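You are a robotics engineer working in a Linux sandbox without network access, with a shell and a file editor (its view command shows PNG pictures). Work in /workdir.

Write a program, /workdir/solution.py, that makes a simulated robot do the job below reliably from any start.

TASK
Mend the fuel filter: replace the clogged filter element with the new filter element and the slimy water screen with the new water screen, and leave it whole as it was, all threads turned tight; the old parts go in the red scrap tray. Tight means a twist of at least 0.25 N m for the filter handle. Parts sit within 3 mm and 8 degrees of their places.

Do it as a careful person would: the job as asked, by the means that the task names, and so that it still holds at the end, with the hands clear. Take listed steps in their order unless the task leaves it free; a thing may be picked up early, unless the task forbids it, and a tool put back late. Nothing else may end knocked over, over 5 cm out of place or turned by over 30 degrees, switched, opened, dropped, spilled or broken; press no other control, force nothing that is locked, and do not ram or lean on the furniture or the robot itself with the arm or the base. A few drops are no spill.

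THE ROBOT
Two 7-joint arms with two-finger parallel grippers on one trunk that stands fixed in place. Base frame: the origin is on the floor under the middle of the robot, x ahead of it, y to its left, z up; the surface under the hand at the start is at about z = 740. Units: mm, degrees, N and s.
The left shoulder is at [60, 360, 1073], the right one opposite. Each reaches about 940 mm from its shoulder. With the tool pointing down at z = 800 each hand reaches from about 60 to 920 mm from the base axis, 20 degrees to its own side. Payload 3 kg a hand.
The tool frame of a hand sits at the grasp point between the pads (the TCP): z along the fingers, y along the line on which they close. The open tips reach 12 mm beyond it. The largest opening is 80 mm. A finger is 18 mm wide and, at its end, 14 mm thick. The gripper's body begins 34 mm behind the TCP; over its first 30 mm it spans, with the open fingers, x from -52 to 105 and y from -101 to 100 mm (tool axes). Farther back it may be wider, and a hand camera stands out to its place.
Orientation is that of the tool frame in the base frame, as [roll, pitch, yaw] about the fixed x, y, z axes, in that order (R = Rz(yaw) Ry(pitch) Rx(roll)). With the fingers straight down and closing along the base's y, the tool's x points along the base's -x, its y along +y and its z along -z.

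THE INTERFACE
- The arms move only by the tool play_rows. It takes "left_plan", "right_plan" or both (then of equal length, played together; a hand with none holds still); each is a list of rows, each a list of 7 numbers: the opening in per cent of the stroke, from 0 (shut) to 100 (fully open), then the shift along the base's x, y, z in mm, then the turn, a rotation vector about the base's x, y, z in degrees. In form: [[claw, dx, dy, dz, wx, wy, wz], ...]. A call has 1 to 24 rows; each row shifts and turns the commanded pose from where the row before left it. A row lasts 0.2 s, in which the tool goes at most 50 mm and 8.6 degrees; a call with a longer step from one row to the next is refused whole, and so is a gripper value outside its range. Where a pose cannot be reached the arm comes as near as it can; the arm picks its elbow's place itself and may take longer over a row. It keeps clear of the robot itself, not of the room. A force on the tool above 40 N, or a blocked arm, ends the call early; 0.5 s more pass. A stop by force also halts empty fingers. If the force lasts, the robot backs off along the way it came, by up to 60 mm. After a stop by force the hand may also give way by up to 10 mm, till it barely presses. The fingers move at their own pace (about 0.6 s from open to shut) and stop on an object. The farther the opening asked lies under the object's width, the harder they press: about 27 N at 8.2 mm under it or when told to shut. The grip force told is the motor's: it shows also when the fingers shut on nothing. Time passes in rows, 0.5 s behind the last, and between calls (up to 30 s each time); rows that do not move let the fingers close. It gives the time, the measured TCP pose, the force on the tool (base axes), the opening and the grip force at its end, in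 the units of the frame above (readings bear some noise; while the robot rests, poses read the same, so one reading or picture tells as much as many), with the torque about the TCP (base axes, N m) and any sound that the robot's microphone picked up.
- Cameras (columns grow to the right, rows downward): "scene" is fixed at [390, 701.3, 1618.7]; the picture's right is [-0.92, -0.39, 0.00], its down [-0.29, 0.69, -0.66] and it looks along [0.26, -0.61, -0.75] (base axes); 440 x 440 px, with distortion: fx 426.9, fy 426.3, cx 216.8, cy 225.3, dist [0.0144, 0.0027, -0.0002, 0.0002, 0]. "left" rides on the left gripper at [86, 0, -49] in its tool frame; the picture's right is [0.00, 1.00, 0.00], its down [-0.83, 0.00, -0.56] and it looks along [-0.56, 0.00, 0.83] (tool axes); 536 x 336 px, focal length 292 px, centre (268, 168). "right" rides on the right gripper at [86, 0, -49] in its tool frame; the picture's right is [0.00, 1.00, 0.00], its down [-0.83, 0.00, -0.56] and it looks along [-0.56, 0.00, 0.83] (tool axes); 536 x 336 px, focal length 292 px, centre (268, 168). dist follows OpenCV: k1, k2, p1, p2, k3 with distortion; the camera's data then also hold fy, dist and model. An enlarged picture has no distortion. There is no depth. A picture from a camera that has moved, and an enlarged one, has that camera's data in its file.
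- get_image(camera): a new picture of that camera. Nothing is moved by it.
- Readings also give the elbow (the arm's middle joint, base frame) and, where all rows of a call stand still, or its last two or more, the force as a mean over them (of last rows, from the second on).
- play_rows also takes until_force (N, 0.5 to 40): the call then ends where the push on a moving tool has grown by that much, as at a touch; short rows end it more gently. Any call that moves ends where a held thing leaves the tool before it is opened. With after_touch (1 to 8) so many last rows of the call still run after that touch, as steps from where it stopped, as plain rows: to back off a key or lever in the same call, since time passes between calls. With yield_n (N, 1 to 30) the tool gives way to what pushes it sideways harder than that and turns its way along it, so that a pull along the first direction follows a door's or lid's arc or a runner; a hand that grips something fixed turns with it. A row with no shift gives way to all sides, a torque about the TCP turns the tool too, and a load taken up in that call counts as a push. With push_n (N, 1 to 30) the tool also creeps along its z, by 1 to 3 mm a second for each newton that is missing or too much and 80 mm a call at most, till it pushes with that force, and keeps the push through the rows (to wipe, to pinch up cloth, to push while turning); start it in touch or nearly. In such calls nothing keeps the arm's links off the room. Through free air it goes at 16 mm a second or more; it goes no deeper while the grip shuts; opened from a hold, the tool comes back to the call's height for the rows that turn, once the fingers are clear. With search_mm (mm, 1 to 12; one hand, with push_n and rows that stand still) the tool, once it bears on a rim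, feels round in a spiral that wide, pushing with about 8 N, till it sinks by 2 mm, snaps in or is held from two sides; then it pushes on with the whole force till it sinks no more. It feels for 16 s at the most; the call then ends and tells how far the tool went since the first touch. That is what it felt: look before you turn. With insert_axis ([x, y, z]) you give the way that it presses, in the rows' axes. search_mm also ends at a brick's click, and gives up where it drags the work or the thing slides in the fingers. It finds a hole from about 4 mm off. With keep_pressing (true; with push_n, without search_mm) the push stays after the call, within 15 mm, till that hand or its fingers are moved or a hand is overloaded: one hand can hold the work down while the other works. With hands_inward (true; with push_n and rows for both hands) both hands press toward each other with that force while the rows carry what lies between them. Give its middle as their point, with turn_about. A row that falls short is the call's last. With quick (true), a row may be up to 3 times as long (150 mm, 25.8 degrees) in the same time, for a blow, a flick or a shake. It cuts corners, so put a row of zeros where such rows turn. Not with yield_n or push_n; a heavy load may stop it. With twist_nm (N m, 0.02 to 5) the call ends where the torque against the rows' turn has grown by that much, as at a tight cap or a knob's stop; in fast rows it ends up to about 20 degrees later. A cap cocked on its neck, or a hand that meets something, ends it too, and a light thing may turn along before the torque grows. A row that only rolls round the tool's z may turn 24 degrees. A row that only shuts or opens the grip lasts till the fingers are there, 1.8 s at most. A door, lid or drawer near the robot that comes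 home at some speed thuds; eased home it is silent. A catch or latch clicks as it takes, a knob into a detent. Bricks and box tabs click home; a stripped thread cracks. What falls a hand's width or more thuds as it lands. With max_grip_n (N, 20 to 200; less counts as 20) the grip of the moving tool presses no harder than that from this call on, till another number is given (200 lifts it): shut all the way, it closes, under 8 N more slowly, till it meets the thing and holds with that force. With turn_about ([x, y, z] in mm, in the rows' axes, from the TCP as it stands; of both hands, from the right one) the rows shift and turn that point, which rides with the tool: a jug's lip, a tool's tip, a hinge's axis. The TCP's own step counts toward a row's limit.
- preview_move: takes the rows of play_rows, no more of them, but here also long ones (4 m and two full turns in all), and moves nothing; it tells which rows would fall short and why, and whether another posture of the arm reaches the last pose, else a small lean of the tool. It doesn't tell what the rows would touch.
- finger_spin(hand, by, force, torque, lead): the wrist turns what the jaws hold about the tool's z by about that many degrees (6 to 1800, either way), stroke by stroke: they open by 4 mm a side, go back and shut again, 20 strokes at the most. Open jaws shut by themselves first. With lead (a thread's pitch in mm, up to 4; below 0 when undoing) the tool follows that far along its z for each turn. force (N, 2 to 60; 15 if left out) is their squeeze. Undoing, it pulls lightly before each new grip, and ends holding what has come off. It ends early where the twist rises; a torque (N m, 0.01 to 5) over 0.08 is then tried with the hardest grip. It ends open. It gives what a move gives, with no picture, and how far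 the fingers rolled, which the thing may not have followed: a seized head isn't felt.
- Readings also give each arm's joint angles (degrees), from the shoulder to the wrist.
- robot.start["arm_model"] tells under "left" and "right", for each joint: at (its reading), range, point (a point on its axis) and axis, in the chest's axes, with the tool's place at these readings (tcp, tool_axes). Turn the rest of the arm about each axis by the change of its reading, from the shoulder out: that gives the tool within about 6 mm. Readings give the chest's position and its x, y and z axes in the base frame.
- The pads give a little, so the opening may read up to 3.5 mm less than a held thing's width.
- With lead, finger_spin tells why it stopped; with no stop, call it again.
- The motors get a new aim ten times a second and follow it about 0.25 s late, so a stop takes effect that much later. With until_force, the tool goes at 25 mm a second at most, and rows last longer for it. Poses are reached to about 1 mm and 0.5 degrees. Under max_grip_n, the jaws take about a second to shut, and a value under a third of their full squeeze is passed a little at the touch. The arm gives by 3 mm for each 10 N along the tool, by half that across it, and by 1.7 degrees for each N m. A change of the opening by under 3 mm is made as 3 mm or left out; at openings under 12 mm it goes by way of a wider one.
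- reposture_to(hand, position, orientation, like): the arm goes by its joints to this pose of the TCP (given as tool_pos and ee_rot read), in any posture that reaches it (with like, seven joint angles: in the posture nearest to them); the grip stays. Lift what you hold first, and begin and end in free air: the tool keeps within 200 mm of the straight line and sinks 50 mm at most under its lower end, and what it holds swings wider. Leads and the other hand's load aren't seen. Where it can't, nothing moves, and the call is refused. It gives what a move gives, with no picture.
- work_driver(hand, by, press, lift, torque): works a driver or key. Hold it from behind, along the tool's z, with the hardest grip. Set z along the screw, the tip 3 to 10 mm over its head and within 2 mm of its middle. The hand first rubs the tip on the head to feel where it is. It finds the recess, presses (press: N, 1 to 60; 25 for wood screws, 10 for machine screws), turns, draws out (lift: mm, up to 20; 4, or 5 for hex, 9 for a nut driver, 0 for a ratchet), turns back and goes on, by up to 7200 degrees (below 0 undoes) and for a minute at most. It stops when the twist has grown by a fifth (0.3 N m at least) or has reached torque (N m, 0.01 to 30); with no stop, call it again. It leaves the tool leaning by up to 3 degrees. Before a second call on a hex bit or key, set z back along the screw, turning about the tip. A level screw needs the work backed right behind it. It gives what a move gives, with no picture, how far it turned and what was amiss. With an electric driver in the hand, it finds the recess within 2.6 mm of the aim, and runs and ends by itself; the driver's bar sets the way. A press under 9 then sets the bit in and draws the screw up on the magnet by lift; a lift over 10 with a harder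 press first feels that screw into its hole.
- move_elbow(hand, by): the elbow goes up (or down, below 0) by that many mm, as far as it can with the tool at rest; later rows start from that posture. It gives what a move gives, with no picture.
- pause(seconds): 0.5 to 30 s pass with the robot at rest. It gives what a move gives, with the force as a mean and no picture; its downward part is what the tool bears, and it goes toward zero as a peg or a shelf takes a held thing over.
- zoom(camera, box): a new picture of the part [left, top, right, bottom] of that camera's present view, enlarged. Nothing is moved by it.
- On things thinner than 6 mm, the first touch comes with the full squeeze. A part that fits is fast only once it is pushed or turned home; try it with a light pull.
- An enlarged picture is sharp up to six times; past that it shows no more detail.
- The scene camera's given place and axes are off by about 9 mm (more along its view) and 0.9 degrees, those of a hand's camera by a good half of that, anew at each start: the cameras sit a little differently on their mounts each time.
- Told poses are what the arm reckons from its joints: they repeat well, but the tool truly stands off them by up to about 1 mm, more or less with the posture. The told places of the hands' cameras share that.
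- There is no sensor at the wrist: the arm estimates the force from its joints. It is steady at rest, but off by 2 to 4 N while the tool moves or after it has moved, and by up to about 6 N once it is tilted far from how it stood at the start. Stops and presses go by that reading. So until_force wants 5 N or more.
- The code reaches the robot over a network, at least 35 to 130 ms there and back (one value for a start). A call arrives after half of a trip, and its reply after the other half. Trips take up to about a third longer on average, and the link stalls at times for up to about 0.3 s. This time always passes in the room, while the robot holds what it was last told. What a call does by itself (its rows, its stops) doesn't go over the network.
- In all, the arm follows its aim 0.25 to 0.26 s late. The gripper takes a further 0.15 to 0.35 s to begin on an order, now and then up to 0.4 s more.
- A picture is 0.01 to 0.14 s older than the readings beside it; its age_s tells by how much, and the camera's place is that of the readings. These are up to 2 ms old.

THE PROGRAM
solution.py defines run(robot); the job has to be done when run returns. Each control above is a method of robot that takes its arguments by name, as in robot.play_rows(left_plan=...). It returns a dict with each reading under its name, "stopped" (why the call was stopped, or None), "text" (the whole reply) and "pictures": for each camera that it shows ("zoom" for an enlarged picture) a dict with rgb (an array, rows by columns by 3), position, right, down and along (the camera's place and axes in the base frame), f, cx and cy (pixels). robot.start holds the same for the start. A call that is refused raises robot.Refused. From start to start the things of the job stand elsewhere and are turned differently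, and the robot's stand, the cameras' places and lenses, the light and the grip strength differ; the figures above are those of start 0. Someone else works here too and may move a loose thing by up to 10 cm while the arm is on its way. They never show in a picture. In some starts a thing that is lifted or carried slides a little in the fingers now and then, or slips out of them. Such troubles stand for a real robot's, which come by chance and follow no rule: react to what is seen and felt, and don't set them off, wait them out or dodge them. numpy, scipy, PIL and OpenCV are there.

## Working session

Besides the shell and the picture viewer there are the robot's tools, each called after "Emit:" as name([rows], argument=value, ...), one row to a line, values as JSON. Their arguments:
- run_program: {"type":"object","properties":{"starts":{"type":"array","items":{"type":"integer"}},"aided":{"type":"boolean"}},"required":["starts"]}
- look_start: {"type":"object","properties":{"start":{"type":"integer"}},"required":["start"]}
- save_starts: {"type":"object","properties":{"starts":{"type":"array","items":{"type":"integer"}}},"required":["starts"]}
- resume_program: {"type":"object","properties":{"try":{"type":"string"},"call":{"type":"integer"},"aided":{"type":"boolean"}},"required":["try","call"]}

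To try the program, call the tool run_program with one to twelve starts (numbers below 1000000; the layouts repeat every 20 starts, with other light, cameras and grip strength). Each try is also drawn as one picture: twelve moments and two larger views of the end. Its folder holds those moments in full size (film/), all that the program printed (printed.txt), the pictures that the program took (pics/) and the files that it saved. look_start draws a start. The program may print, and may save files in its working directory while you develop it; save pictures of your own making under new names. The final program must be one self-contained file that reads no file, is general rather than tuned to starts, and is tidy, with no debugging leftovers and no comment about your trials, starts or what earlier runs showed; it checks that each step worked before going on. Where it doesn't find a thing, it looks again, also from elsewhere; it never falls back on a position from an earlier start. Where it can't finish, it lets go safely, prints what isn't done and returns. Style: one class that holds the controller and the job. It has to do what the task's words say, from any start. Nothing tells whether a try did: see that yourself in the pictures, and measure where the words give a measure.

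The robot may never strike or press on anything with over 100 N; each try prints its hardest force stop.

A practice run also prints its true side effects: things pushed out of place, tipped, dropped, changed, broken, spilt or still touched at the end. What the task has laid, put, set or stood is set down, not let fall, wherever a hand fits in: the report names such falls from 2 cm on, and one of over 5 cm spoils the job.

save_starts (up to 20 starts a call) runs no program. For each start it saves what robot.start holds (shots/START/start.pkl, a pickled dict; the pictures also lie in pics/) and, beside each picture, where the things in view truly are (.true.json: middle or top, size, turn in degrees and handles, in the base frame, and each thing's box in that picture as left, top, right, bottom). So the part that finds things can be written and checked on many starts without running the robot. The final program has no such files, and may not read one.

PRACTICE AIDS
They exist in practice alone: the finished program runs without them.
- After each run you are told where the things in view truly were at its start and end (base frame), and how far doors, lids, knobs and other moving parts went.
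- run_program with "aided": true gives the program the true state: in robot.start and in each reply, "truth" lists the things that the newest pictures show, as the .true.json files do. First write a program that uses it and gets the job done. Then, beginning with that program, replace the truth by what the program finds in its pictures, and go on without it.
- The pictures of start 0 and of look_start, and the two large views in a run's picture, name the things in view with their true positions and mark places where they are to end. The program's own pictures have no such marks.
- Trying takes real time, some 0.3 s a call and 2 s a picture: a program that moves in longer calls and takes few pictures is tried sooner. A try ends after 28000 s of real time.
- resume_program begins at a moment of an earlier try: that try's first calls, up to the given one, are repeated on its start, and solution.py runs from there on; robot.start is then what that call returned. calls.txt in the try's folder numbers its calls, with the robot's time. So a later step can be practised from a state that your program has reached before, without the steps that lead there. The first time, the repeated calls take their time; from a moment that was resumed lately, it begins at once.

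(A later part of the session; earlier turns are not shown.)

```bash
cd /workdir && cat src/d_arms.py
```

```text
# ----------------------------------------------------------------------------------------------- arms

POSTURES = np.array([[q1, 35, q3, 95, q5, 60, q7] for q1, q3 in ((10, 10), (35, -25)) for q5 in (-100, 0, 100)
                     for q7 in (-150, -45, 60)], float)
TURN_WEIGHT = 3.5
ELBOW_BEND = 36
COMFORT = 30


def make_arm(start, hand):
    model = start["arm_model"][hand]
    chest = shift(*start["chest position"])
    chest[:3, :3] = Rotation.from_matrix(np.transpose(start["chest axes"])).as_matrix()
    tool = shift(*model["tcp"])
    tool[:3, :3] = Rotation.from_matrix(np.transpose(model["tool_axes"])).as_matrix()
    points, axes = np.array(model["point"]), np.array(model["axis"])
    axes /= np.linalg.norm(axes, axis=1, keepdims=True)
    twists = np.zeros((len(axes), 4, 4))
    twists[:, :3, :3] = [np.cross(np.eye(3), axis) for axis in axes]
    twists[:, :3, 3] = np.cross(points, axes)
    limits = np.transpose(model["range"]) + [[4], [-4]]
    limits[0, 3] = ELBOW_BEND
    return Record(chest=chest, tool=tool, points=points, axes=axes, twists=twists, at=np.array(model["at"]),
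                  limits=limits, bulge=-70 * SIDES[hand])


def forward(arm, joints):
    """For rows of joint angles: the tool's poses, and points on and directions of the joints' axes."""
    pose = np.tile(arm.chest, (len(joints), 1, 1))
    points, axes = [], []
    for point, axis, twist, angle in zip(arm.points, arm.axes, arm.twists, np.radians(joints - arm.at).T):
        points.append(pose[:, :3, :3] @ point + pose[:, :3, 3])
        axes.append(pose[:, :3, :3] @ axis)
        angle = angle[:, None, None]
        pose = pose @ (np.eye(4) + np.sin(angle) * twist + (1 - np.cos(angle)) * (twist @ twist))
    return pose @ arm.tool, np.stack(points, 1), np.stack(axes, 1)


def solve(arm, goals, joints, solids, rounds):
    """Joint angles for the goals, found from the given ones, and how awkward they are (infinite if no good)."""
    for done in range(rounds + 1):
        pose, points, axes = forward(arm, joints)
        error = difference(pose, goals) * np.repeat([1, TURN_WEIGHT], 3)
        if done == rounds or np.abs(error).max() < 0.5:
            break
        slopes = np.dstack([np.radians(np.cross(axes, pose[:, None, :3, 3] - points)), TURN_WEIGHT * axes])
        step = (slopes @ np.linalg.solve(slopes.swapaxes(1, 2) @ slopes + 0.05 * np.eye(6), error[..., None]))[..., 0]
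        joints = np.clip(joints + step / np.maximum(1, np.abs(step).max(1, keepdims=True) / 30), *arm.limits)
    forearm = np.linspace(points[:, 3], points[:, 4], 6)
    forearm = np.vstack([forearm, forearm[-2:] + arm.bulge * axes[:, 5]])
    room = np.min([distance(solid, forearm) for solid in solids], (0, 1))
    near_limit = np.maximum(25 - np.minimum(joints - arm.limits[0], arm.limits[1] - joints), 0)
    strain = (near_limit ** 2).sum(1) / 20 + np.maximum(1200 - points[:, 3, 2], 0) / 10 + np.maximum(110 - room, 0) / 2
    return joints, np.where((np.abs(error).max(1) < 2) & (room > 70), strain, np.inf)


def postures_for(arm, goals, solids):
    """For each goal, joint angles from every starting posture and how awkward they are."""
    joints, strain = solve(arm, np.repeat(goals, len(POSTURES), 0), np.tile(POSTURES, (len(goals), 1)), solids, 14)
    return joints.reshape(len(goals), len(POSTURES), -1), strain.reshape(len(goals), -1)


def follow(arm, way, joints, solids):
    """The joint angles at the end of a way, for rows of angles at its start, and the worst strain on it."""
    worst = np.zeros(len(joints))
    for goal in along(way, 70, 15):
        joints, strain = solve(arm, goal, joints, solids, 5)
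        worst = np.maximum(worst, strain)
        if np.isinf(worst).all():
            break
    return joints, worst


def route(start, end, cloud, solids):
    """The lowest way up, across and down that keeps the cloud out of the solids, or None."""
    ends = start[2, 3], end[2, 3]
    for height in np.arange(min(ends), max(ends) + 250, 30):
        across = [at_height(start, max(ends[0], height)), at_height(end, max(ends[1], height))]
        if not collides(cloud, along(across, 20, 8), solids).any():
            return [start] + across + [end]
    return None


def backed(tool, share=1):
    """The tool drawn back along its fingers, and a little to the robot, till its camera faces the place it left."""
    return shift(x=12 * share * tool[2, 2]) @ tool @ shift(z=-80 * share)


def high_up(hand, tool):
    """A pose with the tool's orientation, well above the things on the hand's own side."""
    pose = tool.copy()
    pose[:3, 3] = np.array([420, 300 * SIDES[hand], 1360]) + WRIST * tool[:3, 2]
    return pose


def stand_off(tool):
    """Where a leaning hand waits before it goes over the post, so that its load does not hide it."""
    return shift(*-80 * tool[:2, 2]) @ tool


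def turning_cost(start, end):
    return 0.15 * np.linalg.norm(difference(start, end)[3:])


def off_post(model, tool, height, outward):
    """The tool's way with a part from a height on the post up to where the part is clear of it.

    A part that sits too deep for the tool's lean is held at a flatter one there.  It swivels between the pads
    near the top of the post, which keeps it upright, and a little too far and back, which leaves it loose.
    """
    clear = shift(z=POST_TOP + 14 - height) @ tool
    if model.seat_lean is None:
        return [tool, clear]
    flat = tool @ turn(y=model.seat_lean - (180 - tilt_of(tool)))
    beyond = tool @ turn(y=-5) if outward else flat @ turn(y=5)
    return [flat] + [shift(z=POST_TOP - 40 - height) @ pose for pose in (flat, beyond, tool)] + [clear]


def grasp_pose(grip, azimuth):
    return shift(z=grip.level) @ turn(z=azimuth) @ turn(y=-grip.lean) @ turn(x=180) @ grip.offset


def levelled(tool):
    """The tool turned the least that makes its fingers close along a level line."""
    across = tool[:3, 1]
    return moved(tool, np.r_[0, 0, 0, np.degrees(np.cross(across, across * [1, 1, 0]))])


def points_down(tool):
    return tool[2, 2] < -0.3


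def rise_for(tool, floor):
    """How far the tool has to rise for the hand to clear a floor."""
    return max(0, floor + 2 - apply(tool, hand_cloud(80))[:, 2].min())


def tipped(held, tilt):
    """The pose of a held part that is tilted, with the pads level, and rests over the origin."""
    hinge = held.pose[0 if abs(held.pose[1, 2]) > 0.5 else 1, :3]
    return resting(MODELS[held.name], turn(*tilt * hinge), (0, 0, 0))


def letting_go(held, tilt):
    """The least awkward tool pose from which a held part comes to rest over the origin at a tilt, and its cost.

    Where the hand would touch the floor, it lets go of the part a little askew or a little above the floor.
    """
    wobble, options = MODELS[held.name].wobble, [(np.inf, None)]
    for askew in range(-wobble, wobble + 1, 5):
        tool = tipped(held, tilt + askew) @ inverse(held.pose)
        rise = rise_for(tool, 2)
        if rise < 10 and points_down(tool):
            options.append((1.5 * abs(askew) + 3 * rise, shift(z=rise) @ tool))
    return min(options, key=score_of)
```

```bash
cd /workdir && sed -n 1,400p src/e_job.py
```

```text
# ------------------------------------------------------------------------------------------------ job

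# The parts in their order up the post.
CLOGGED = [OLD_SCREEN, OLD_ELEMENT, SPRING, COVER, HANDLE]
MENDED = [NEW_SCREEN, NEW_ELEMENT, SPRING, COVER, HANDLE]
PARTS = [OLD_SCREEN, NEW_SCREEN, OLD_ELEMENT, NEW_ELEMENT, SPRING, COVER, HANDLE]
GOALS = {OLD_ELEMENT: TRAY, OLD_SCREEN: TRAY, **dict.fromkeys(MENDED, POST)}
DOWN = turn(y=180)
# Where the left hand looks from, as a step from its home; the right hand mirrors it.
LOOKOUTS = np.array([[0, 0, 0, 0, 0, 0], [120, -60, 30, 0, -14, 0], [220, -100, -40, 0, 10, 0],
                     [-40, -80, 0, 0, 22, 0], [200, 120, -40, 0, 0, -50], [100, -130, -40, 0, 0, 35]], float)
SURE, LIKELY = 0.85, 0.5
SEEN_DOWN, FELT_DOWN = 3.5, 2.5
TIGHT = 0.75
STROKES = 24
ROUNDS, REPEATS = 45, 5


def other_than(hand):
    return next(side for side in SIDES if side != hand)


class FilterMender:
    """The controller of both arms and the job that they do.  A step that fails raises RuntimeError."""

    def __init__(self, robot):
        self.robot, self.state = robot, dict(robot.start)
        self.arms = {hand: make_arm(robot.start, hand) for hand in SIDES}
        self.tones = {hand: table_tone(robot.start["pictures"][hand]) for hand in SIDES}
        self.mounts = dict.fromkeys(SIDES, np.eye(4))
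        self.openings = dict.fromkeys(SIDES, 80)
        self.poses, self.last_places, self.mistakes = {}, {}, {name: [] for name in MODELS}
        self.views, self.table, self.snags, self.attempts = [], np.zeros((0, 3)), [], []
        self.held, self.fallen, self.stirred, self.tight = None, set(), True, False

    # ------------------------------------------------------------------------------------------ moving

    def call(self, control, **arguments):
        try:
            reply = getattr(self.robot, control)(**arguments)
        except self.robot.Refused as refusal:
            raise RuntimeError(f"{control} was refused: {refusal}") from refusal
        self.state.update(reply)
        self.stirred |= control in ("play_rows", "reposture_to")
        return reply

    def tool(self, hand):
        pose = shift(*self.state[f"{hand}_tool_pos"])
        pose[:3, :3] = Rotation.from_euler("xyz", self.state[f"{hand}_ee_rot"], degrees=True).as_matrix()
        return pose

    def width(self, hand):
        return self.state[f"{hand}_gripper_width"]

    def rows(self, hand, steps):
        return {f"{hand}_plan": [[self.openings[hand] / 0.8, *map(float, step)] for step in steps]}

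    def play(self, hand, steps, **options):
        """Plays steps from the hand's present pose; True if they all ran."""
        for first in range(0, len(steps), 24):
            stopped = self.call("play_rows", **self.rows(hand, steps[first:first + 24]), **options)["stopped"]
            if self.held and self.held.hand == hand and self.width(hand) < self.held.grip.width - 6:
                name, self.held = self.held.name, None
                self.last_places[name] = self.tool(hand)[:3, 3]
                self.fallen.add(name)
                raise RuntimeError(f"the {name} is not in the fingers")
            if stopped:
                return False
        return True

    def steps_to(self, hand, goal, mm, degrees):
        poses = along([self.tool(hand), goal], mm, degrees)
        return difference(poses[:-1], poses[1:])

    def move(self, hand, *way):
        """Goes through free air, coming to rest at every pose of the way."""
        for goal in way:
            for allowed in (2.5, 6):
                if (np.abs(difference(self.tool(hand), goal)).max() > allowed
                        and not self.play(hand, self.steps_to(hand, goal, 30 if self.held else 45, 8))):
                    raise RuntimeError(f"the {hand} hand was stopped: {self.state['stopped']}")
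            if gap(self.tool(hand), goal) > 10:
                raise RuntimeError(f"the {hand} hand fell short")

    def settle(self, hand, goal):
        """Goes to a pose and trims the error that the arm is left with."""
        self.move(hand, goal)
        for _ in range(3):
            if np.abs(difference(self.tool(hand), goal)).max() > 0.4:
                self.play(hand, self.steps_to(hand, goal, 5, 2))

    def feel(self, hand, goal, force, mm):
        """Goes slowly toward a pose until something pushes back; returns how far short of it that leaves the tool."""
        self.play(hand, self.steps_to(hand, goal, mm, 2), until_force=force)
        return gap(self.tool(hand), goal)

    def give_way(self, hand):
        """Takes out the spring of an arm that is left pressing."""
        force = np.array(self.state[f"{hand}_ft_force"])
        if np.linalg.norm(force) > 7:
            self.play(hand, [np.r_[force * [0.15, 0.15, 0.2], 0, 0, 0]])

    def spin(self, hand, angle, on_thread, **options):
        """Rolls an upright tool about the post, rising or sinking with the thread if it turns the handle."""
        count = int(np.ceil(abs(angle) / (15 if on_thread else 22)))
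        return self.play(hand, [np.array([0, 0, on_thread * PITCH / 360, 0, 0, 1]) * angle / count] * count, **options)

    def set_jaws(self, hand, opening):
        self.openings[hand] = opening
        self.play(hand, np.zeros((1, 6)))

    def pinch(self, hand, name, grip):
        """Closes on a part, no farther than the full squeeze needs, and checks its width."""
        self.set_jaws(hand, grip.width - 10)
        if abs(self.width(hand) - grip.width) > 4:
            self.set_jaws(hand, opening_for(grip))
            self.doubt(name, self.poses[name])
            raise RuntimeError(f"the fingers missed the {name}")

    def reposture(self, hand, pose, joints):
        """Goes to a pose by the joints; True if the robot found a way."""
        angles = Rotation.from_matrix(pose[:3, :3]).as_euler("xyz", degrees=True)
        with contextlib.suppress(RuntimeError):
            self.call("reposture_to", hand=hand, position=pose[:3, 3].tolist(), orientation=angles.tolist(),
                      like=[float(angle) for angle in joints])
        return np.abs(difference(self.tool(hand), pose)).max() < 8

    def reaches(self, hand, way):
        poses = np.array([self.tool(hand), *way])
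        steps = [step for step in difference(poses[:-1], poses[1:]) if np.abs(step).max() > 0.5]
        return "fall short" not in self.call("preview_move", **self.rows(hand, steps))["text"]

    def go_home(self, hand):
        """Takes an empty hand up and back to where it overlooks the table."""
        if self.width(hand) > self.openings[hand] + 3:
            self.set_jaws(hand, min(80, self.width(hand) + 22))
        tool, home = self.tool(hand), high_up(hand, DOWN)
        top = high_up(hand, tool)
        if tool[2, 3] < top[2, 3] - 50:
            way = route(tool, top, hand_cloud(80), self.obstacles(hand, None, 10))
            for goal in way or [at_height(tool, top[2, 3]), top]:
                if gap(self.tool(hand), goal) > 3:
                    self.play(hand, self.steps_to(hand, goal, 45, 8))
        if self.openings[hand] < 80:
            self.set_jaws(hand, 80)
        joints = self.robot.start[f"{hand}_joint angles"]
        if np.abs(difference(self.tool(hand), home)).max() > 3 and not self.reposture(hand, home, joints):
            unwind = joints[-1] - self.state[f"{hand}_joint angles"][-1]
            for _ in range(2):
                self.play(hand, self.steps_to(hand, self.tool(hand) @ turn(z=unwind / 2), 45, 8))
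            if not self.reposture(hand, home, joints):
                self.move(hand, home)

    # ------------------------------------------------------------------------------------------ seeing

    def solids(self, *but):
        return [solid for name, pose in self.poses.items() if name not in but
                for solid in placed(MODELS[name].shape, pose)]

    def room_at(self, points, *but):
        return np.min([distance(solid, points) for solid in self.solids(*but)], 0)

    def seat(self, name):
        return self.poses[FILTER] @ shift(z=MODELS[name].seat)

    def on_post(self, name):
        if name not in self.poses:
            return False
        x, y, z = middle_of(MODELS[name], inverse(self.poses[FILTER]) @ self.poses[name])
        return name == FILTER or (np.hypot(x, y) < 10 and z > 40)

    def assembly(self):
        """The filter with the parts that are on it, as one shape, and the solids of all other things."""
        names = [name for name in self.poses if self.on_post(name)]
        shape = self.solids(*(name for name in self.poses if name not in names))
        return placed(shape, inverse(self.poses[FILTER])), self.solids(*names)

    def look(self, hand, part=None):
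        """A view from a hand's camera, or of a part of its picture."""
        if part is None:
            picture = self.call("get_image", camera=hand)["pictures"][hand]
        else:
            picture = self.call("zoom", camera=hand, box=part)["pictures"]["zoom"]
        blinds = [solid for side in SIDES
                  for solid in placed(fingers(self.width(side)) + HAND_BODY * (side != hand), self.tool(side))]
        if self.held:
            blinds += placed(MODELS[self.held.name].shape, self.tool(self.held.hand) @ self.held.pose)
        return make_view(hand, self.tool(hand), picture, self.tones[hand], self.mounts[hand], blinds)

    def look_closely(self, hand):
        """A view that is taken once the arm has stopped swaying."""
        self.call("pause", seconds=0.5)
        return self.look(hand)

    def look_from(self, lookout):
        """Takes both hands to a lookout, and pictures there unless the robot has not stirred since the last."""
        for hand, side in SIDES.items():
            self.move(hand, moved(high_up(hand, DOWN), lookout * [1, side, 1, side, 1, side]))
        if self.stirred:
            self.views, self.stirred = [self.look(hand) for hand in SIDES], False
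            self.table = np.unique(np.vstack([self.table, bare_table(self.views, 30)]), axis=0)

    def enlarged(self, name, guess):
        """Views of the place where a thing is guessed to be, as much enlarged as is of use."""
        model, (poses, shifts, _), views = MODELS[name], guess, []
        middle, span = middle_of(model, poses[0]), model.size + np.ptp(shifts, axis=0).max()
        for view in self.views:
            if share_seen(view, model, poses[0], self.solids(name, TRAY)) < 0.25:
                continue
            frame = np.array(view.image.shape[1::-1])
            scale = min(1.9, 330 / span) / pixels_per_mm(view, middle)
            size = frame / min(scale, 6)
            corner = np.clip(project(view, middle) - size / 2, 0, frame - size)
            views.append(view if scale < 1.5 else self.look(view.hand, [round(c) for c in (*corner, *corner + size)]))
        return views

    def near_guess(self, name, pose, reach):
        """A guess that a thing is about at a pose: poses, shifts to try on them and the play for a fit."""
        model = MODELS[name]
        if tilt_of(pose) < 1 and gap(pose, at_height(self.poses[FILTER], pose[2, 3])) < 1:
            rises = np.outer(np.arange(self.seat(name)[2, 3] - pose[2, 3], 7, 3), [0, 0, 1])
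            return [pose @ attitude for attitude in attitudes(model, 10, (0,))], rises, ON_POST
        return [pose], lattice(3, reach, reach), ON_TABLE if tilt_of(pose) < 1 else ASKEW

    def guesses(self, name):
        """Where a thing may be, the likeliest first."""
        model, post = MODELS[name], self.poses[FILTER][:2, 3]
        if name in self.poses:
            yield self.near_guess(name, self.poses[name], 9)
        elif name in self.last_places and model.seat and np.linalg.norm(self.last_places[name][:2] - post) < 90:
            yield self.near_guess(name, self.seat(name), 0)
            rise = min(POST_TOP - model.seat, 48 if name == COVER else np.inf) / 2
            middle = self.seat(name) @ shift(z=rise) @ shift(*model.middle)
            yield ([middle @ attitude @ shift(*-model.middle) for attitude in attitudes(model, 30, (0, 8, 25))],
                   lattice(3, 3, 3, rise), ASKEW)
        others = self.solids(name, *[TRAY] * bool(model.seat))
        for pose in likely_places(self.views, model, model.shape, self.table, others, self.trust_for(name)):
            spot = np.r_[middle_of(model, pose)[:2], TABLE_HEIGHT]
            spot[2] += TRAY_FLOOR * (name != TRAY and self.in_tray(spot))
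            shifts = lattice(model.grain / 2, 1.5 * model.grain, 1.5 * model.grain)
            yield [resting(model, attitude, spot) for attitude in attitudes(model, 15)], shifts, ON_TABLE
            if name in self.last_places and model.seat and self.room_at(spot, name) < model.size / 2:
                yield [resting(model, attitude, spot) for attitude in attitudes(model, 30, LEANING)], shifts, ASKEW

    def trust_for(self, name):
        """A function that weighs places for a thing: less far from its last one, and less where it has deceived."""
        def trust(points):
            doubts = sum(np.linalg.norm((points - wrong)[..., :2], axis=-1) < 20 for wrong in self.mistakes[name])
            away = np.linalg.norm((points - self.last_places.get(name, points))[..., :2], axis=-1)
            return 0.75 ** (doubts + ramp(away, 130, 400))
        return trust

    def note(self, name, pose):
        """Keeps a thing's pose.  The post centres an upright part on it, and one that is nearly down is down."""
        self.poses[name], self.last_places[name] = pose, middle_of(MODELS[name], pose)
        if self.on_post(name) and tilt_of(pose) < 3:
            seat = self.seat(name)
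            if gap(at_height(seat, pose[2, 3]), pose) < 3:
                height = pose[2, 3] if pose[2, 3] > seat[2, 3] + SEEN_DOWN else seat[2, 3]
                self.poses[name] = at_height(seat, height) @ turn(z=rolled(seat, pose))

    def doubt(self, name, pose):
        """Drops a pose that has proved wrong."""
        self.mistakes[name].append(middle_of(MODELS[name], pose))
        self.poses.pop(name, None)

    def recognise(self, name, views, guess):
        model = MODELS[name]
        return match(views, model, model.shape, *guess, self.solids(name)) if views else (0, guess[0][0])

    def spot_thing(self, name):
        """The best score and pose for a thing in the present views.  A loose fit or a clash counts against it."""
        model, results = MODELS[name], [(0, None)]
        for guess in self.guesses(name):
            score, pose = self.recognise(name, self.enlarged(name, guess), guess)
            score *= seen_enough(self.views, model, pose, self.solids(name, TRAY, FILTER))
            score *= self.trust_for(name)(middle_of(model, pose)) * (0.75 if guess[2] is ASKEW else 1)
            if gap(at_height(self.poses[FILTER], pose[2, 3]), pose) > 20:
                score *= 1 - 0.45 * ramp(np.mean(self.room_at(apply(pose, model.cloud), name) < -1.5), 0, 0.05)
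            results.append((score, pose))
            if score >= SURE:
                break
        return max(results, key=score_of)

    def find(self, name, lookouts=LOOKOUTS):
        """Looks for a thing from one place after another; True if it was found."""
        score, pose = 0, None
        for lookout in lookouts:
            self.look_from(lookout)
            score, pose = max((score, pose), self.spot_thing(name), key=score_of)
            if score >= SURE:
                break
        self.look_from(LOOKOUTS[0])
        if score >= LIKELY:
            self.note(name, pose)
        return score >= LIKELY

    def survey(self):
        """Follows up whatever has left its place on the table, and finds whatever has no known place."""
        if FILTER not in self.poses:
            self.measure_filter()
            self.find(LEAFLET, LOOKOUTS[1:])
        self.look_from(LOOKOUTS[0])
        for name in [name for name in self.poses if not self.on_post(name)]:
            model, pose, others = MODELS[name], self.poses[name], self.solids(name)
            if (seen_enough(self.views, model, pose, others) > 0.7
                    and likeness(self.views, placed(model.shape, pose), others, 3) < LIKELY * model.good):
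                score, pose = self.spot_thing(name)
                if score >= SURE:
                    self.note(name, pose)
        for name in [TRAY] + PARTS:
            if name not in self.poses and not self.find(name) and GOALS.get(name) != TRAY:
                raise RuntimeError(f"the {name} is nowhere to be seen")

    def sight_filter(self, shape):
        """Finds the filter roughly, from above."""
        model = MODELS[FILTER]
        for lookout in LOOKOUTS:
            self.look_from(lookout)
            for pose in likely_places(self.views, model, shape, self.table, [], self.trust_for(FILTER)):
                view = max(self.views, key=lambda v: share_seen(v, model, pose, []))
                score, pose = match([view], model, shape, [pose @ a for a in attitudes(model, 20)],
                                    lattice(6, 18, 18), ON_TABLE, [])
                if score >= LIKELY:
                    return at_height(pose, TABLE_HEIGHT)
        raise RuntimeError("the filter is nowhere to be seen")

    def measure_filter(self):
        """Views the filter from close by and from all sides, which also tells how the cameras sit on the hands."""
        shape = MODELS[FILTER].shape + placed(MODELS[HANDLE].shape[:1], shift(z=MODELS[HANDLE].seat))
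        shape += [solid for name in CLOGGED[:-1] for solid in placed(MODELS[name].shape, shift(z=MODELS[name].seat))]
        rough, views = self.sight_filter(shape), []
        for hand in SIDES:
            for heading, lean, away in ((90, 18, 255), (0, 12, 330), (0, 30, 230), (-60, 18, 255)):
                lens = shift(*middle_of(MODELS[FILTER], rough)) @ turn(y=-lean) @ turn(z=heading) @ turn(y=146)
                self.play(hand, self.steps_to(hand, lens @ shift(z=-away) @ inverse(LENS), 45, 8))
                views.append(self.look_closely(hand))
            self.go_home(hand)
        score, pose, mounts = calibrate(views, shape, rough)
        if score < LIKELY:
            raise RuntimeError("the filter could not be measured")
        self.poses[FILTER], self.mounts = pose, mounts
        for name in CLOGGED:
            self.note(name, self.seat(name))
        self.sight_part(HANDLE, *(remounted(view, mounts[view.hand]) for view in views))

    def sight_post(self, view):
        """The shift from where the filter is known to stand to where this hand, in this posture, sees it."""
        shape, others = self.assembly()
        pose = fit([view], shape, self.poses[FILTER], [2, 2, 0.1, 0.01, 0.01, 0.05], others)
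        return shift(*(pose - self.poses[FILTER])[:2, 3])

    def sight_part(self, name, *views):
        """Takes a close look at a part that ought to be right before the hand, and forgets its place if it is not."""
        score, pose = self.recognise(name, views, self.near_guess(name, self.poses.pop(name), 15))
        if score >= LIKELY:
            self.note(name, pose)
        return score >= LIKELY

    def sight_tray(self):
        """Looks for the tray round its last place; True if it is still there."""
        before, views = self.poses[TRAY], [self.look(hand) for hand in SIDES]
        if self.recognise(TRAY, views, self.near_guess(TRAY, before, 3))[0] >= LIKELY:
            return True
        turned = [before @ turn(z=angle) for angle in range(-30, 31, 10)]
        score, pose = self.recognise(TRAY, views, (turned, lattice(10, 120, 120), ON_TABLE))
        if apart(before, pose) < 10:
            return True
        if score < LIKELY:
            del self.poses[TRAY]
            raise RuntimeError("the tray is not where it was")
        self.note(TRAY, pose)
        return False

    def in_tray(self, point):
        return TRAY in self.poses and (np.abs(apply(inverse(self.poses[TRAY]), point[None])) < [90, 60, 45]).all()

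    def is_at(self, name, place):
        if name not in self.poses or name in self.fallen:
            return False
        if place == TRAY:
            return self.in_tray(middle_of(MODELS[name], self.poses[name]))
        return gap(self.poses[name], self.seat(name)) < SEEN_DOWN + THREAD_LENGTH * (name == HANDLE)

    # ---------------------------------------------------------------------------------------- planning

    def obstacles(self, hand, part, margin=0):
        """What a hand must not touch, but for one part.  The filter is known best and gets the least room."""
        solids = placed(HAND_BODY, high_up(other_than(hand), DOWN), 25)
        solids.append(box((0, 1500), (-900, 900), (0, TABLE_HEIGHT + 1 + margin)))
        for name in self.poses.keys() - {part}:
            room = 0 if self.on_post(name) else {TRAY: np.array([4, 4, 0]), LEAFLET: 15}.get(name, 7)
            solids += placed(MODELS[name].shape, self.poses[name], room + margin)
        return solids

    def shun(self, pose):
        """Keeps parts from being stood aside near a place."""
        self.snags.append(cylinder(70, (0, 50), shift(*pose[:2, 3], TABLE_HEIGHT)))

    def spots(self, hand, name, place):
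```

```bash
cd /workdir && sed -n 401,900p src/e_job.py
```

```text
        """Points of the tray or the table where a part can be stood, and their costs."""
        model, base = MODELS[name], self.poses[FILTER]
        if place == TRAY:
            inside = lattice(1, 2, 1) * [27, 24, 0] + [0, 0, TRAY_FLOOR]
            spots, others = apply(self.poses[TRAY], inside), self.solids(name, TRAY)
            costs, least = np.abs(inside[:, :2]) @ [-0.2, 0.3], 38
        else:
            lanes = [box((0, 280), (-70, 70), (0, 50), shift(*base[:3, 3]) @ turn(z=way)) for way in (-120, 120)]
            spots, others = bare_table(self.views, 70), self.solids(name) + lanes + self.snags
            stretch = np.linalg.norm(spots[:, :2] - self.arms[hand].points[0, :2], axis=1)
            costs = 0.05 * np.abs(stretch - 420) + np.maximum(stretch - 740, 0)
            least = model.size / 2 + 15
        room = np.min([distance(solid, spots + [0, 0, 15]) for solid in others], 0)
        costs += 0.4 * np.maximum(100 + model.middle[2] - room, 0) + 0.12 * np.linalg.norm(spots - base[:3, 3], axis=1)
        chosen = best_apart(spots, np.where(room > least, costs, np.inf), 20 if place == TRAY else 70, 6)
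        return spots[chosen], costs[chosen]

    def clear_and_in_reach(self, hand, grip, options, solids):
        """Those options whose way begins where the open hand can get to, with the postures for it."""
        for share in (0, 0.4, 1):
            poses = [backed(option.way[0], share) for option in options]
            hits = collides(hand_cloud(opening_for(grip)), poses, solids) if options else []
            options = [option for option, hit in zip(options, hits) if not hit]
        postures = postures_for(self.arms[hand], [option.way[0] for option in options], solids) if options else ()
        for option, joints, strain in zip(options, *postures):
            option.joints, option.cost = joints[np.isfinite(strain)], option.cost + strain.min()
        return [option for option in options if np.isfinite(option.cost)]

    def take_offs(self, hand, name, grip, spin):
        """Ways from where a part is pinched up into free air, or else to the start of a `spin` and through it.

        A way costs more if one like it has just gone wrong.
        """
        model, pose, options = MODELS[name], self.poses[name], []
        for azimuth in grip.azimuths:
            grasp = grasp_pose(grip, azimuth)
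            tool = levelled(pose @ grasp)
            rise = 0 if self.on_post(name) else rise_for(tool, apply(pose, model.cloud)[:, 2].min())
            if apart(tool, pose @ grasp) > (7.5 if len(grip.azimuths) > 2 else 15) or rise > 7 or not points_down(tool):
                continue
            if spin:
                ways = [[tool] + [tool @ turn(z=spin * (lead - share) / 3) for share in range(4)] for lead in range(3)]
            elif self.on_post(name):
                upright = at_height(self.seat(name), pose[2, 3]) @ turn(z=rolled(self.seat(name), pose))
                way = off_post(model, upright @ grasp, pose[2, 3] - self.poses[FILTER][2, 3], outward=True)
                ways = [[pose @ inverse(upright) @ way[0]] + way[1:]]
            else:
                ways = [[shift(z=rise) @ tool, shift(z=45) @ tool]]
            lie = shift(*-rise * tool[2, :3]) @ inverse(grasp_pose(grip, grip.azimuths[0]))
            cost = COMFORT * sum(apart(ways[0][0], attempt) < 25 for attempt in self.attempts)
            options += [Record(way=way, held=Record(hand=hand, name=name, grip=grip, pose=lie), cost=cost + index)
                        for index, way in enumerate(ways)]
        return self.clear_and_in_reach(hand, grip, options, self.obstacles(hand, name) + placed(model.shape, pose))

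    def set_downs(self, held, place):
        """Ways that lead upward from where a held part is let go, each with the pose that the part is left in.

        A part that cannot be stood upright from its grip is laid with its top to the robot, for the next grip.
        """
        model, options = MODELS[held.name], []
        if place == POST:
            for pose in (self.seat(held.name) @ turn(z=heading) for heading in ALL_ROUND):
                way = off_post(model, pose @ inverse(held.pose), model.seat, outward=False)
                options.append(Record(way=way, pose=pose, cost=0))
        else:
            spots = list(zip(*self.spots(held.hand, held.name, place)))
            on_side = [model.tilts[1], -model.tilts[1]] * (place == TRAY or abs(held.grip.lean) >= 90)
            for tilt in [0] + on_side:
                awkward, tool = letting_go(held, tilt)
                if tool is None:
                    continue
                rest = tipped(held, tilt)
                for (spot, cost), heading in itertools.product(spots, ALL_ROUND):
                    frame = shift(*spot) @ turn(z=heading)
                    cost += awkward + bool(tilt) * (200 + 60 * (frame @ rest)[0, 2])
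                    options.append(Record(way=[frame @ tool, shift(z=45) @ frame @ tool], pose=frame @ rest, cost=cost))
        return self.clear_and_in_reach(held.hand, held.grip, options, self.obstacles(held.hand, held.name))

    def carries(self, held, start, ends, place):
        """Routes from a pose to some set-downs, the cheapest first."""
        cloud = np.vstack([hand_cloud(held.grip.width), apply(held.pose, MODELS[held.name].cloud)])
        solids = self.obstacles(held.hand, held.name, 8)
        for end in sorted(ends, key=lambda e: e.cost + turning_cost(start, e.way[-1])):
            if way := route(start, stand_off(end.way[-1]) if place == POST else end.way[-1], cloud, solids):
                down = end.way[::-1]
                yield Record(route=way, down=down, pose=end.pose, whole=way + down + [backed(down[-1])])

    def plans(self, name, grip, place, spin, limit):
        """Ways to get at a part with a grip and take it to the place or spin it, the easiest first.

        None of them strains the arm up to the limit.
        """
        options = []
        for hand in SIDES:
            takes = [take for take in self.take_offs(hand, name, grip, spin) if take.cost < limit]
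            ends = self.set_downs(takes[0].held, place) if takes and not spin else []
            for take in takes if ends or spin else ():
                later = min((end.cost + turning_cost(take.way[-1], end.way[-1]) for end in ends), default=0)
                options.append((take.cost + later, take, ends))
        for _, take, ends in sorted(options, key=score_of):
            hand, first = take.held.hand, take.way[0]
            approach = route(high_up(hand, first), backed(first), hand_cloud(80), self.obstacles(hand, None, 8))
            if approach is None:
                continue
            arm, solids = self.arms[hand], self.obstacles(hand, None)
            joints, coming = follow(arm, [first] + approach[::-1], take.joints, solids)
            lifted, lifting = follow(arm, take.way, take.joints, solids)
            if np.maximum(coming, lifting).min() >= limit:
                continue
            onward = [[]] if spin else (carry.whole for carry in self.carries(take.held, take.way[-1], ends, place))
            for rest in itertools.islice(onward, 6):
                strains = np.array([coming, lifting, follow(arm, take.way[-1:] + rest, lifted, solids)[1]])
                if strains.max(0).min() < limit:
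                    yield Record(held=take.held, joints=joints[strains.sum(0).argmin()], approach=approach,
                                 way=take.way, rest=rest)
                    break

    def choose(self, name, grips, place, spin=0):
        """Puts an arm into the posture for a plan that the robot's own preview bears out, an easy one if it can."""
        for limit, grip in itertools.product((COMFORT, np.inf), grips):
            for plan in itertools.islice(self.plans(name, grip, place, spin, limit), 5):
                hand, whole = plan.held.hand, plan.approach + plan.way + plan.rest
                self.go_home(other_than(hand))
                if self.reposture(hand, whole[0], plan.joints) and self.reaches(hand, whole):
                    self.attempts.append(plan.way[0])
                    return plan
        return None

    # ---------------------------------------------------------------------------------------- handling

    def close_in(self, plan):
        """Brings the open fingers round a part; returns the plan's way, set right by a close look."""
        hand, name = plan.held.hand, plan.held.name
        model, expected = MODELS[name], self.poses[name]
        self.openings[hand] = opening_for(plan.held.grip)
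        self.move(hand, *plan.approach)
        view = self.look(hand)
        if not self.sight_part(name, view):
            self.doubt(name, expected)
            raise RuntimeError(f"the {name} is not where it was expected")
        step = difference(expected @ shift(*model.middle),
                          nearest_alike(model, self.poses[name], expected) @ shift(*model.middle))
        if np.abs(step).max() > 10:
            raise RuntimeError(f"the {name} has moved")
        middle = shift(*middle_of(model, expected))
        change = moved(middle, step * [1, 1, 1, 0, 0, 1]) @ inverse(middle)
        if self.on_post(name):
            change = self.sight_post(view) @ change
        way = [change @ pose for pose in plan.way]
        self.settle(hand, way[0] @ shift(z=-45))
        if self.feel(hand, way[0], 9, 4) > 3.5:
            raise RuntimeError(f"the fingers met something on their way to the {name}")
        return way

    def pick_up(self, plan):
        hand, name = plan.held.hand, plan.held.name
        way = self.close_in(plan)
        self.pinch(hand, name, plan.held.grip)
        self.held = plan.held
        del self.poses[name]
        self.move(hand, *way[1:])

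    def push_down(self, hand, goal):
        """Takes a held part down the post, feeling for the hole where it catches; True if it gets to the goal."""
        for _ in range(6):
            self.feel(hand, at_height(self.tool(hand), goal[2, 3] - 3), 7, 2.5)
            caught = self.tool(hand)[2, 3]
            if caught > goal[2, 3] + FELT_DOWN:
                self.play(hand, np.zeros((3, 6)), push_n=10, search_mm=7, insert_axis=[0, 0, -1])
                self.give_way(hand)
            if not goal[2, 3] + FELT_DOWN < self.tool(hand)[2, 3] < caught - 2:
                break
        return self.tool(hand)[2, 3] < goal[2, 3] + 2 * FELT_DOWN

    def slide_on(self, way):
        """Threads the held part onto the post and takes it down, or else takes it back up."""
        hand, name, offset = self.held.hand, self.held.name, np.eye(4)
        self.settle(hand, way[0])
        for leg, (start, goal) in enumerate(itertools.pairwise(way)):
            if gap(start, goal) < 1:
                self.move(hand, offset @ goal)
                continue
            down = self.push_down(hand, shift(z=THREAD_LENGTH * (name == HANDLE)) @ goal)
            offset = shift(*difference(goal, self.tool(hand))[:2])
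            if not down:
                self.move(hand, *(offset @ pose for pose in way[leg::-1]))
                raise RuntimeError(f"the {name} does not go down the post")

    def lower(self, way):
        """Lowers the held part until it touches the table or the tray."""
        hand, (above, down) = self.held.hand, way
        self.move(hand, above)
        self.feel(hand, shift(z=-8) @ down, 7, 2.5)
        if self.tool(hand)[2, 3] > down[2, 3] + 12:
            self.shun(down)
            self.move(hand, above)
            raise RuntimeError(f"something is in the way of the {self.held.name}")

    def release(self, pose):
        """Lets go of a part that stands at the pose, draws back and looks whether it has stayed there."""
        held, self.held = self.held, None
        self.note(held.name, pose)
        self.fallen.discard(held.name)
        self.set_jaws(held.hand, opening_for(held.grip))
        self.move(held.hand, backed(self.tool(held.hand)))
        self.sight_part(held.name, self.look(held.hand))

    def deliver(self, place):
        """Carries the held part to a place and stands it there.  If the tray has moved, it plans anew."""
        held = self.held
        for _ in range(3):
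            carries = self.carries(held, self.tool(held.hand), self.set_downs(held, place), place)
            carry = next((c for c in itertools.islice(carries, 40) if self.reaches(held.hand, c.whole)), None)
            if carry is None:
                raise RuntimeError(f"the {held.name} cannot be taken to the {place} as it is held")
            self.move(held.hand, *carry.route)
            if place != TRAY or self.sight_tray():
                break
        if place == POST:
            self.slide_on(self.sight_post(self.look(held.hand)) @ carry.down)
        else:
            self.lower(carry.down)
        self.release(carry.pose)

    def let_go(self):
        """Stands a held part aside or, failing that, lowers it onto whatever lies below."""
        with contextlib.suppress(RuntimeError):
            if self.held:
                self.deliver(ASIDE)
        with contextlib.suppress(RuntimeError):
            if held := self.held:
                self.feel(held.hand, at_height(self.tool(held.hand), TABLE_HEIGHT), 8, 4)
                self.held, self.last_places[held.name] = None, self.tool(held.hand)[:3, 3]
                self.set_jaws(held.hand, opening_for(held.grip))

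    # ----------------------------------------------------------------------------------------- the job

    def grip_handle(self, spin):
        """Brings a hand round the handle; also tells from which pose its wrist has room for the whole spin."""
        plan = self.choose(HANDLE, MODELS[HANDLE].usual, None, spin)
        if plan is None:
            raise RuntimeError("neither hand can turn the handle")
        return plan.held, self.close_in(plan)[1]

    def follows_pull(self, hand):
        """Pulls lightly upward for as long as that gains some way; True if the hand's load comes free."""
        goal, left = shift(z=20) @ self.tool(hand), 20
        while 8 < (now := self.feel(hand, goal, 8, 3)) < left - 3:
            left = now
        return now <= 8

    def unscrew(self):
        """Undoes the handle half a turn at a time until it follows a light pull, and stands it aside."""
        held, start = self.grip_handle(180)
        hand = held.hand
        for _ in range(STROKES):
            self.pinch(hand, HANDLE, held.grip)
            done = self.spin(hand, 180 - rolled(self.tool(hand), start), True, twist_nm=1.5)
            start, turned = shift(z=PITCH / 2) @ start, self.tool(hand)
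            if self.follows_pull(hand):
                self.held, self.tight = held, False
                del self.poses[HANDLE]
                self.move(hand, shift(z=25) @ turned)
                return self.deliver(ASIDE)
            self.move(hand, turned)
            self.set_jaws(hand, 80)
            if not done:
                raise RuntimeError("the handle does not turn")
            self.spin(hand, -180, False)
            self.settle(hand, start)
        raise RuntimeError("the handle does not come off")

    def twist(self, hand):
        return self.state[f"{hand}_torque"][2]

    def tighten(self):
        """Runs the handle down its thread and turns it on in small steps until it holds a firm twist."""
        held, start = self.grip_handle(-200)
        hand, lowest = held.hand, self.seat(HANDLE)[2, 3] + held.grip.level
        for _ in range(STROKES):
            self.pinch(hand, HANDLE, held.grip)
            while (left := 180 - rolled(start, self.tool(hand))) > 3:
                if self.spin(hand, -left, True, twist_nm=0.5):
                    break
                for _ in range(10):
                    if rolled(start, self.tool(hand)) > 195:
                        break
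                    self.spin(hand, -3, False)
                    if self.twist(hand) >= TIGHT:
                        return self.check_shut(hand)
            start = start @ turn(z=rolled(start, self.tool(hand)) - 180)
            start = at_height(start, max(lowest, start[2, 3] - PITCH / 2))
            self.set_jaws(hand, 80)
            self.spin(hand, 180, False)
            self.settle(hand, start)
        raise RuntimeError("the handle does not get tight")

    def check_shut(self, hand):
        """Lets go of the tight handle and looks whether it has come right down."""
        self.set_jaws(hand, 50)
        self.move(hand, backed(self.tool(hand)))
        if not self.sight_part(HANDLE, self.look(hand)) or gap(self.poses[HANDLE], self.seat(HANDLE)) > SEEN_DOWN:
            raise RuntimeError("the handle is tight but not seen to be down")
        self.tight = True

    def transfer(self, name, place):
        """Takes a part to its place.  If that cannot be done, it stands the part, or one in its way, aside."""
        model, pose = MODELS[name], self.poses[name]
        choices = [(name, model.usual + model.spare * (place != POST and not self.on_post(name)), place)]
        if not self.on_post(name):
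            choices.append((name, model.usual + model.spare, ASIDE))
        choices += [(other, MODELS[other].usual + MODELS[other].spare, ASIDE) for other in PARTS
                    if other != name and not self.on_post(other) and not self.is_at(other, TRAY)
                    and gap(at_height(pose, TABLE_HEIGHT), self.poses[other]) < 140]
        for part, grips, goal in choices:
            if plan := self.choose(part, grips, goal):
                self.pick_up(plan)
                return self.deliver(goal)
            self.shun(pose)
        self.doubt(name, pose)
        self.fallen.discard(name)
        raise RuntimeError(f"neither hand can take the {name}")

    def left_to_do(self):
        """The parts that are not yet in their places, with these places, in the order of work."""
        return [(name, place) for name, place in GOALS.items() if not self.is_at(name, place)]

    def advance(self):
        """Looks at the state of things and takes the step that it calls for; False if there is none left."""
        self.survey()
        stack = [name for name in PARTS if self.on_post(name)]
        moves = [(name, place) for name, place in self.left_to_do() if name in self.poses]
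        if stack != MENDED[:len(stack)] or any(name in stack[:-1] for name, _ in moves):
            moves = [(stack[-1], TRAY if GOALS[stack[-1]] == TRAY else ASIDE)]
        if moves and moves[0][0] == HANDLE and HANDLE in stack:
            self.unscrew()
        elif moves:
            self.transfer(*moves[0])
        elif not self.tight:
            self.tighten()
        else:
            return False
        return True

    def mend(self):
        """Does the whole job, or says what is left of it."""
        mishaps = 0
        for _ in range(ROUNDS):
            try:
                if not self.advance():
                    break
                mishaps, self.attempts = 0, []
            except RuntimeError as mishap:
                print(f"Mishap: {mishap}.")
                mishaps += 1
                self.let_go()
            for hand in SIDES:
                with contextlib.suppress(RuntimeError):
                    self.go_home(hand)
            if mishaps > REPEATS:
                break
        undone = [f"take the {name} to the {place}" for name, place in self.left_to_do()]
        undone += ["tighten the handle"] * (not self.tight)
        print(f"Not done: {'; '.join(undone)}." if undone else "The filter is mended, and the old parts are scrapped.")


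def run(robot):
    FilterMender(robot).mend()
```

```bash
cd /workdir && cp -r src dev/src_v5 && cat dev/log.py dev/torture.py && cat dev/stats.py && cat dev/tdrop.py && cat dev/twhy.py && ls runs | tail -30
```

```text
import pickle, time, traceback
np.set_printoptions(precision=1, suppress=True, linewidth=200)
LOG = open('log.txt', 'w')
def say(*a):
    print(*a, file=LOG, flush=True)
_match = match
def match(views, model, *a):
    r = _match(views, model, *a)
    LAST.append(r[0])
    return r
LAST = []
class Cap(Exception): pass
class Logged(FilterMender):
    bad = 0; n = 0; truth = {}; calls = 0
    def call(self, control, **k):
        r = super().call(control, **k)
        self.calls += 1
        if r.get('t', 0) > 2200: raise Cap()
        for t in r.get('truth') or []:
            self.truth[t['name'].replace('red ', '')] = dict(t, t=r.get('t'))
        if control in ('get_image', 'zoom'):
            self.n += 1
            st = {a: b for a, b in self.state.items() if a not in ('pictures', 'arm_model', 'text')}
            pickle.dump(dict(pic=list(r['pictures'].values())[0], hand=k['camera'], box=k.get('box'), truth=dict(self.truth), state=st, tones=self.tones,
                             mounts=self.mounts, poses=dict(self.poses), held=self.held and vars(self.held) | dict(grip=vars(self.held.grip))), open(f'v{self.n:03d}.pkl', 'wb'))
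        if control == 'play_rows':
            h = 'left' if 'left_plan' in k else 'right'
            if r.get('stopped') or 'push_n' in k or 'sound' in r['text'].lower():
                say(f"   [{self.calls}] t={r['t']:.0f} {h} z={r[h+'_tool_pos']} F={r[h+'_ft_force']} Tz={r[h+'_torque'][2]} w={r[h+'_gripper_width']}", {a: b for a, b in k.items() if 'plan' not in a}, (r.get('stopped') or '')[:70],
                    [l[:100] for l in r['text'].splitlines() if 'sound' in l.lower()] or '')
        if control == 'preview_move' and 'fall short' in r['text']:
            say('   preview:', r['text'][:200])
        return r
    def err(self, name, pose):
        t = self.truth.get(name)
        if t is None or pose is None: return None
        m = MODELS[name]
        if name == TRAY and 'top' in t: return apply(pose, np.array([[0, 0, 4.]]))[0] - t['top']
        c = pose[:3, :3] @ [0, 0, t['size'][2] / 2] + pose[:3, 3] if not t.get('tilt') or t['tilt'] < 20 else middle_of(m, pose)
        return np.r_[c - t['centre'], tilt_of(pose) - (t.get('tilt') or 0)]
    def recognise(self, name, views, guess):
        s, p = super().recognise(name, views, guess)
        say(f'  rec v{self.n} {name} n={len(views)} s={s:.2f} at', middle_of(MODELS[name], p), 'err', self.err(name, p))
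        return s, p
    def measure_filter(self):
        LAST.clear()
        super().measure_filter()
        say('filter', self.poses[FILTER][:3, 3], 'err', self.err(OLD_ELEMENT, self.seat(OLD_ELEMENT)), 'scores', np.round(np.array(LAST) * 100), {h: difference(np.eye(4), m) for h, m in self.mounts.items()})
    def sight_post(self, view):
        d = super().sight_post(view)
        h = self.held
        say('  post shift', d[:2, 3], *(['held err', self.err(h.name, self.tool(h.hand) @ h.pose)] if h else [])); return d
    def sight_tray(self):
        r = super().sight_tray(); h = self.held
        say('  tray same', r, 'held err', self.err(h.name, self.tool(h.hand) @ h.pose)); return r
    def choose(self, name, grips, place, spin=0):
        t = time.process_time(); p = super().choose(name, grips, place, spin)
        say(f"[{self.calls}] t={self.state['t']:.0f} plan {name} -> {place} cpu={time.process_time()-t:.1f}", p and (p.held.hand, p.held.grip.level, p.held.grip.lean, round(np.degrees(np.arctan2(*p.way[0][1::-1, 0]))), p.joints.round().tolist(), p.rest and p.rest[-2][:3, 3]))
        return p
    def pinch(self, hand, name, grip):
        try: super().pinch(hand, name, grip)
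        finally:
            if name != HANDLE or self.width(hand) > 26: say('  pinch', name, self.width(hand), self.state[hand + '_grasp_force'], self.state[hand + '_ft_force'])
    def release(self, pose):
        h = self.held.hand
        say('  release', self.held.name, self.tool(h)[:3, 3], self.state[h + '_ft_force'])
        super().release(pose)
    def let_go(self):
        say('MISHAP', traceback.format_exc().strip().splitlines()[-1], f'[{self.calls}]')
        self.bad += 1
        if self.bad > 11: raise Cap()
        super().let_go()
def run(robot):
    m = Logged(robot); m.truth = {t['name'].replace('red ', ''): t for t in robot.start.get('truth') or []}
    try: m.mend()
    except Cap: say('CAPPED'); print('capped')
    say('end t', m.state['t'], 'cpu', time.process_time(), 'calls', m.calls, 'pics', m.n)
import random
class Torture(Logged):
    drops = 0; pending = None; MAXD = 3
    def pick_up(self, plan):
        super().pick_up(plan)
    def deliver(self, place):
        if self.drops < self.MAXD and self.rng.random() < 0.38:
            self.pending = self.rng.random()
        try: super().deliver(place)
        finally: self.pending = None
    def move(self, hand, *way):
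        if self.pending is not None and self.held and len(way) > 2:
            poses = along([self.tool(hand), *way], 30, 8)
            k = int(self.pending * (len(poses) - 1)); self.pending = None; self.drops += 1
            steps = difference(poses[:-1], poses[1:])
            if k: self.play(hand, steps[:k])
            rows = self.rows(hand, list(steps[k:k + 2]) + [np.zeros(6)] * 5)
            for r in rows[hand + '_plan'][:5]: r[0] = min(100, (self.held.grip.width + 9) / 0.8)
            say('TORTURE drop', self.held.name, 'at', self.tool(hand)[:3, 3])
            self.call('play_rows', **rows)
            self.play(hand, np.zeros((4, 6)))
        super().move(hand, *way)
def run(robot):
    m = Torture(robot); m.truth = {t['name'].replace('red ', ''): t for t in robot.start.get('truth') or []}
    m.rng = random.Random(int(robot.start['pictures']['left']['rgb'].sum()))
    try: m.mend()
    except Cap: say('CAPPED'); print('capped')
    say('end t', m.state['t'], 'cpu', time.process_time(), 'calls', m.calls, 'pics', m.n)
import re,glob,sys,numpy as np,collections
np.set_printoptions(precision=1,suppress=True,linewidth=200)
S=collections.defaultdict(list); H=[]
for f in sorted(glob.glob(f'/workdir/runs/{sys.argv[1]}*/log.txt')):
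    L=open(f).read().splitlines(); F=None; prev=''
    for l in L:
        m=re.match(r'filter \[(.*?)\]',l)
        if m: F=np.array(m[1].split(),float)
        m=re.match(r'  rec v(\d+) (.*?) n=(\d) s=(\S+) at \[(.*?)\] err \[(.*?)\]',l)
        if m and F is not None:
            at=np.array(m[5].split(),float); e=np.array(m[6].split(),float)
            if np.hypot(*(at-F)[:2])<8 and len(e)==4:
                kind='rel' if prev.startswith('  release') else 'pick' if 'plan' in prev else 'other'
                S[m[2],kind].append((float(m[4]),e[2],f.split('/')[-2][-2:]))
        m=re.search(r'held err \[(.*?)\]',l)
        if m: H.append(np.array(m[1].split(),float))
        prev=l
for k in sorted(S):
    z=np.array([a[1] for a in S[k]]); s=np.array([a[0] for a in S[k]])
    print(k,len(z),'z',np.sort(z),'smin %.2f'%s.min())
H=np.array(H); print('held big',H[np.abs(H[:,:3]).max(1)>2.5])
__name__='__mc__'
exec(open('/workdir/dev/tplan.py').read()); __name__='__main__'
ORDER=[(HANDLE,ASIDE),(COVER,ASIDE),(SPRING,ASIDE),(OLD_ELEMENT,TRAY),(OLD_SCREEN,TRAY)]+[(n,POST) for n in MENDED]
def states(s):
    m=Sim(s); m.poses=dict(P[s]); m.look_from(LOOKOUTS[0]); out=[dict(m.poses)]
    for k in range(10): m.advance(); out.append(dict(m.poses))
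    return out
import os
if not os.path.exists('dev/states.pkl'): pickle.dump(dict(zip(range(20,40),pmap(states,range(20,40)))),open('dev/states.pkl','wb'))
ST=pickle.load(open('dev/states.pkl','rb'))
def setup(seed):
    rng=np.random.default_rng(seed); s=20+seed%20; k=rng.integers(10); name,place=ORDER[k]; model=MODELS[name]
    m=Sim(s); m.poses=dict(ST[s][k]); a=m.poses.pop(name)[:3,3]; b=ST[s][k+1][name][:3,3]
    tilt=rng.choice(model.tilts); 
    while 1:
        spot=a+(b-a)*rng.random()+rng.normal(0,60,3); spot[2]=740+4*m.in_tray(np.r_[spot[:2],740])
        att=attitudes(model,5,(tilt,)); pose=resting(model,att[rng.integers(len(att))],spot)
        if 400<spot[0]<950 and not collides(model.cloud,[shift(z=.5)@pose],m.solids())[0]: break
    m.note(name,pose); m.fallen.add(name)
    return m,name,place,pose,s
def case(seed):
    m,name,place,pose,s=setup(seed); t=time.time(); ok=False
    d=m.deliver
    def deliver(place): n=m.held.name; d(place); m.fallen.discard(n)
    m.deliver=deliver
    try:
        for i in range(6):
            if m.is_at(name,GOALS[name]): ok=True; break
            m.transfer(name,GOALS[name])
        ok=m.is_at(name,GOALS[name])
    except (RuntimeError,StopIteration) as e: m.out+=f' !!{e!r}'[:30]
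    return ok,f"{seed} {name} T{tilt_of(pose):.0f} at {middle_of(MODELS[name],pose)[:2].round()} relF {(middle_of(MODELS[name],pose)-m.poses[FILTER][:3,3])[:2].round()} tray={m.in_tray(pose[:3,3])} {time.time()-t:.0f}s {m.out}"
if sys.argv[1:]:
    a=[int(x) for x in sys.argv[2:]]
    R=pmap(case,range(*a) if sys.argv[1]=='r' else a)
    for ok,r in R: print('ok  ' if ok else 'FAIL',r)
    print(sum(ok for ok,_ in R),'of',len(R))
import sys; A=[int(a) for a in sys.argv[1:]]; sys.argv=sys.argv[:1]
exec(open('/workdir/dev/tdrop.py').read())
import collections
ims=[]
for seed in A:
    m,name,place,pose,s=setup(seed); model=MODELS[name]
    print(seed,name,'heading of axis',pose[:3,2].round(2),'leaflet',m.poses.get(LEAFLET,np.eye(4))[:2,3])
    for g in model.usual+model.spare:
        why=collections.Counter()
        for az in g.azimuths:
            grasp=grasp_pose(g,az); tool=levelled(pose@grasp); rise=rise_for(tool,apply(pose,model.cloud)[:,2].min())
            if apart(tool,pose@grasp)>(7.5 if len(g.azimuths)>2 else 15) or not points_down(tool): continue
            if rise>7: why['rise']+=1; continue
            T=shift(z=rise)@tool; hit=[]
            for n in m.poses:
                room=0 if m.on_post(n) or n==name else {TRAY:np.array([4,4,0]),LEAFLET:15}.get(n,7)
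                if collides(hand_cloud(opening_for(g)),[backed(T,k) for k in (0,.4,1)],placed(MODELS[n].shape,m.poses[n],room)).any(): hit.append(n.split()[-1][:4])
            if hit: why['+'.join(hit)]+=1; continue
            r=[np.isfinite(postures_for(m.arms[h],[T],m.obstacles(h,name))[1]).any() for h in SIDES]
            why['reach' if not any(r) else 'OK']+=1
        if why: print('   ',g.level,g.lean,g.roll,dict(why))
    im=np.full((450,450,3),255,np.uint8); c=middle_of(model,pose)
    for n,p in m.poses.items():
        for q in apply(p,MODELS[n].cloud): cv2.circle(im,(int(225-(q[1]-c[1])),int(225-(q[0]-c[0]))),1,(0,0,255) if n==name else (0,int(min(255,q[2]-740)),0),-1)
    ims.append(im)
sheet(ims,4)
021_start59
021_start60
021_start63
021_start65
021_start67
022_start61
022_start62
022_start64
022_start66
022_start68
022_start69
022_start70
022_start71
022_start73
022_start74
022_start76
022_start77
023_start20
024_start78
024_start79
024_start80
024_start81
024_start82
024_start83
024_start84
024_start85
024_start86
024_start87
024_start88
024_start89
```

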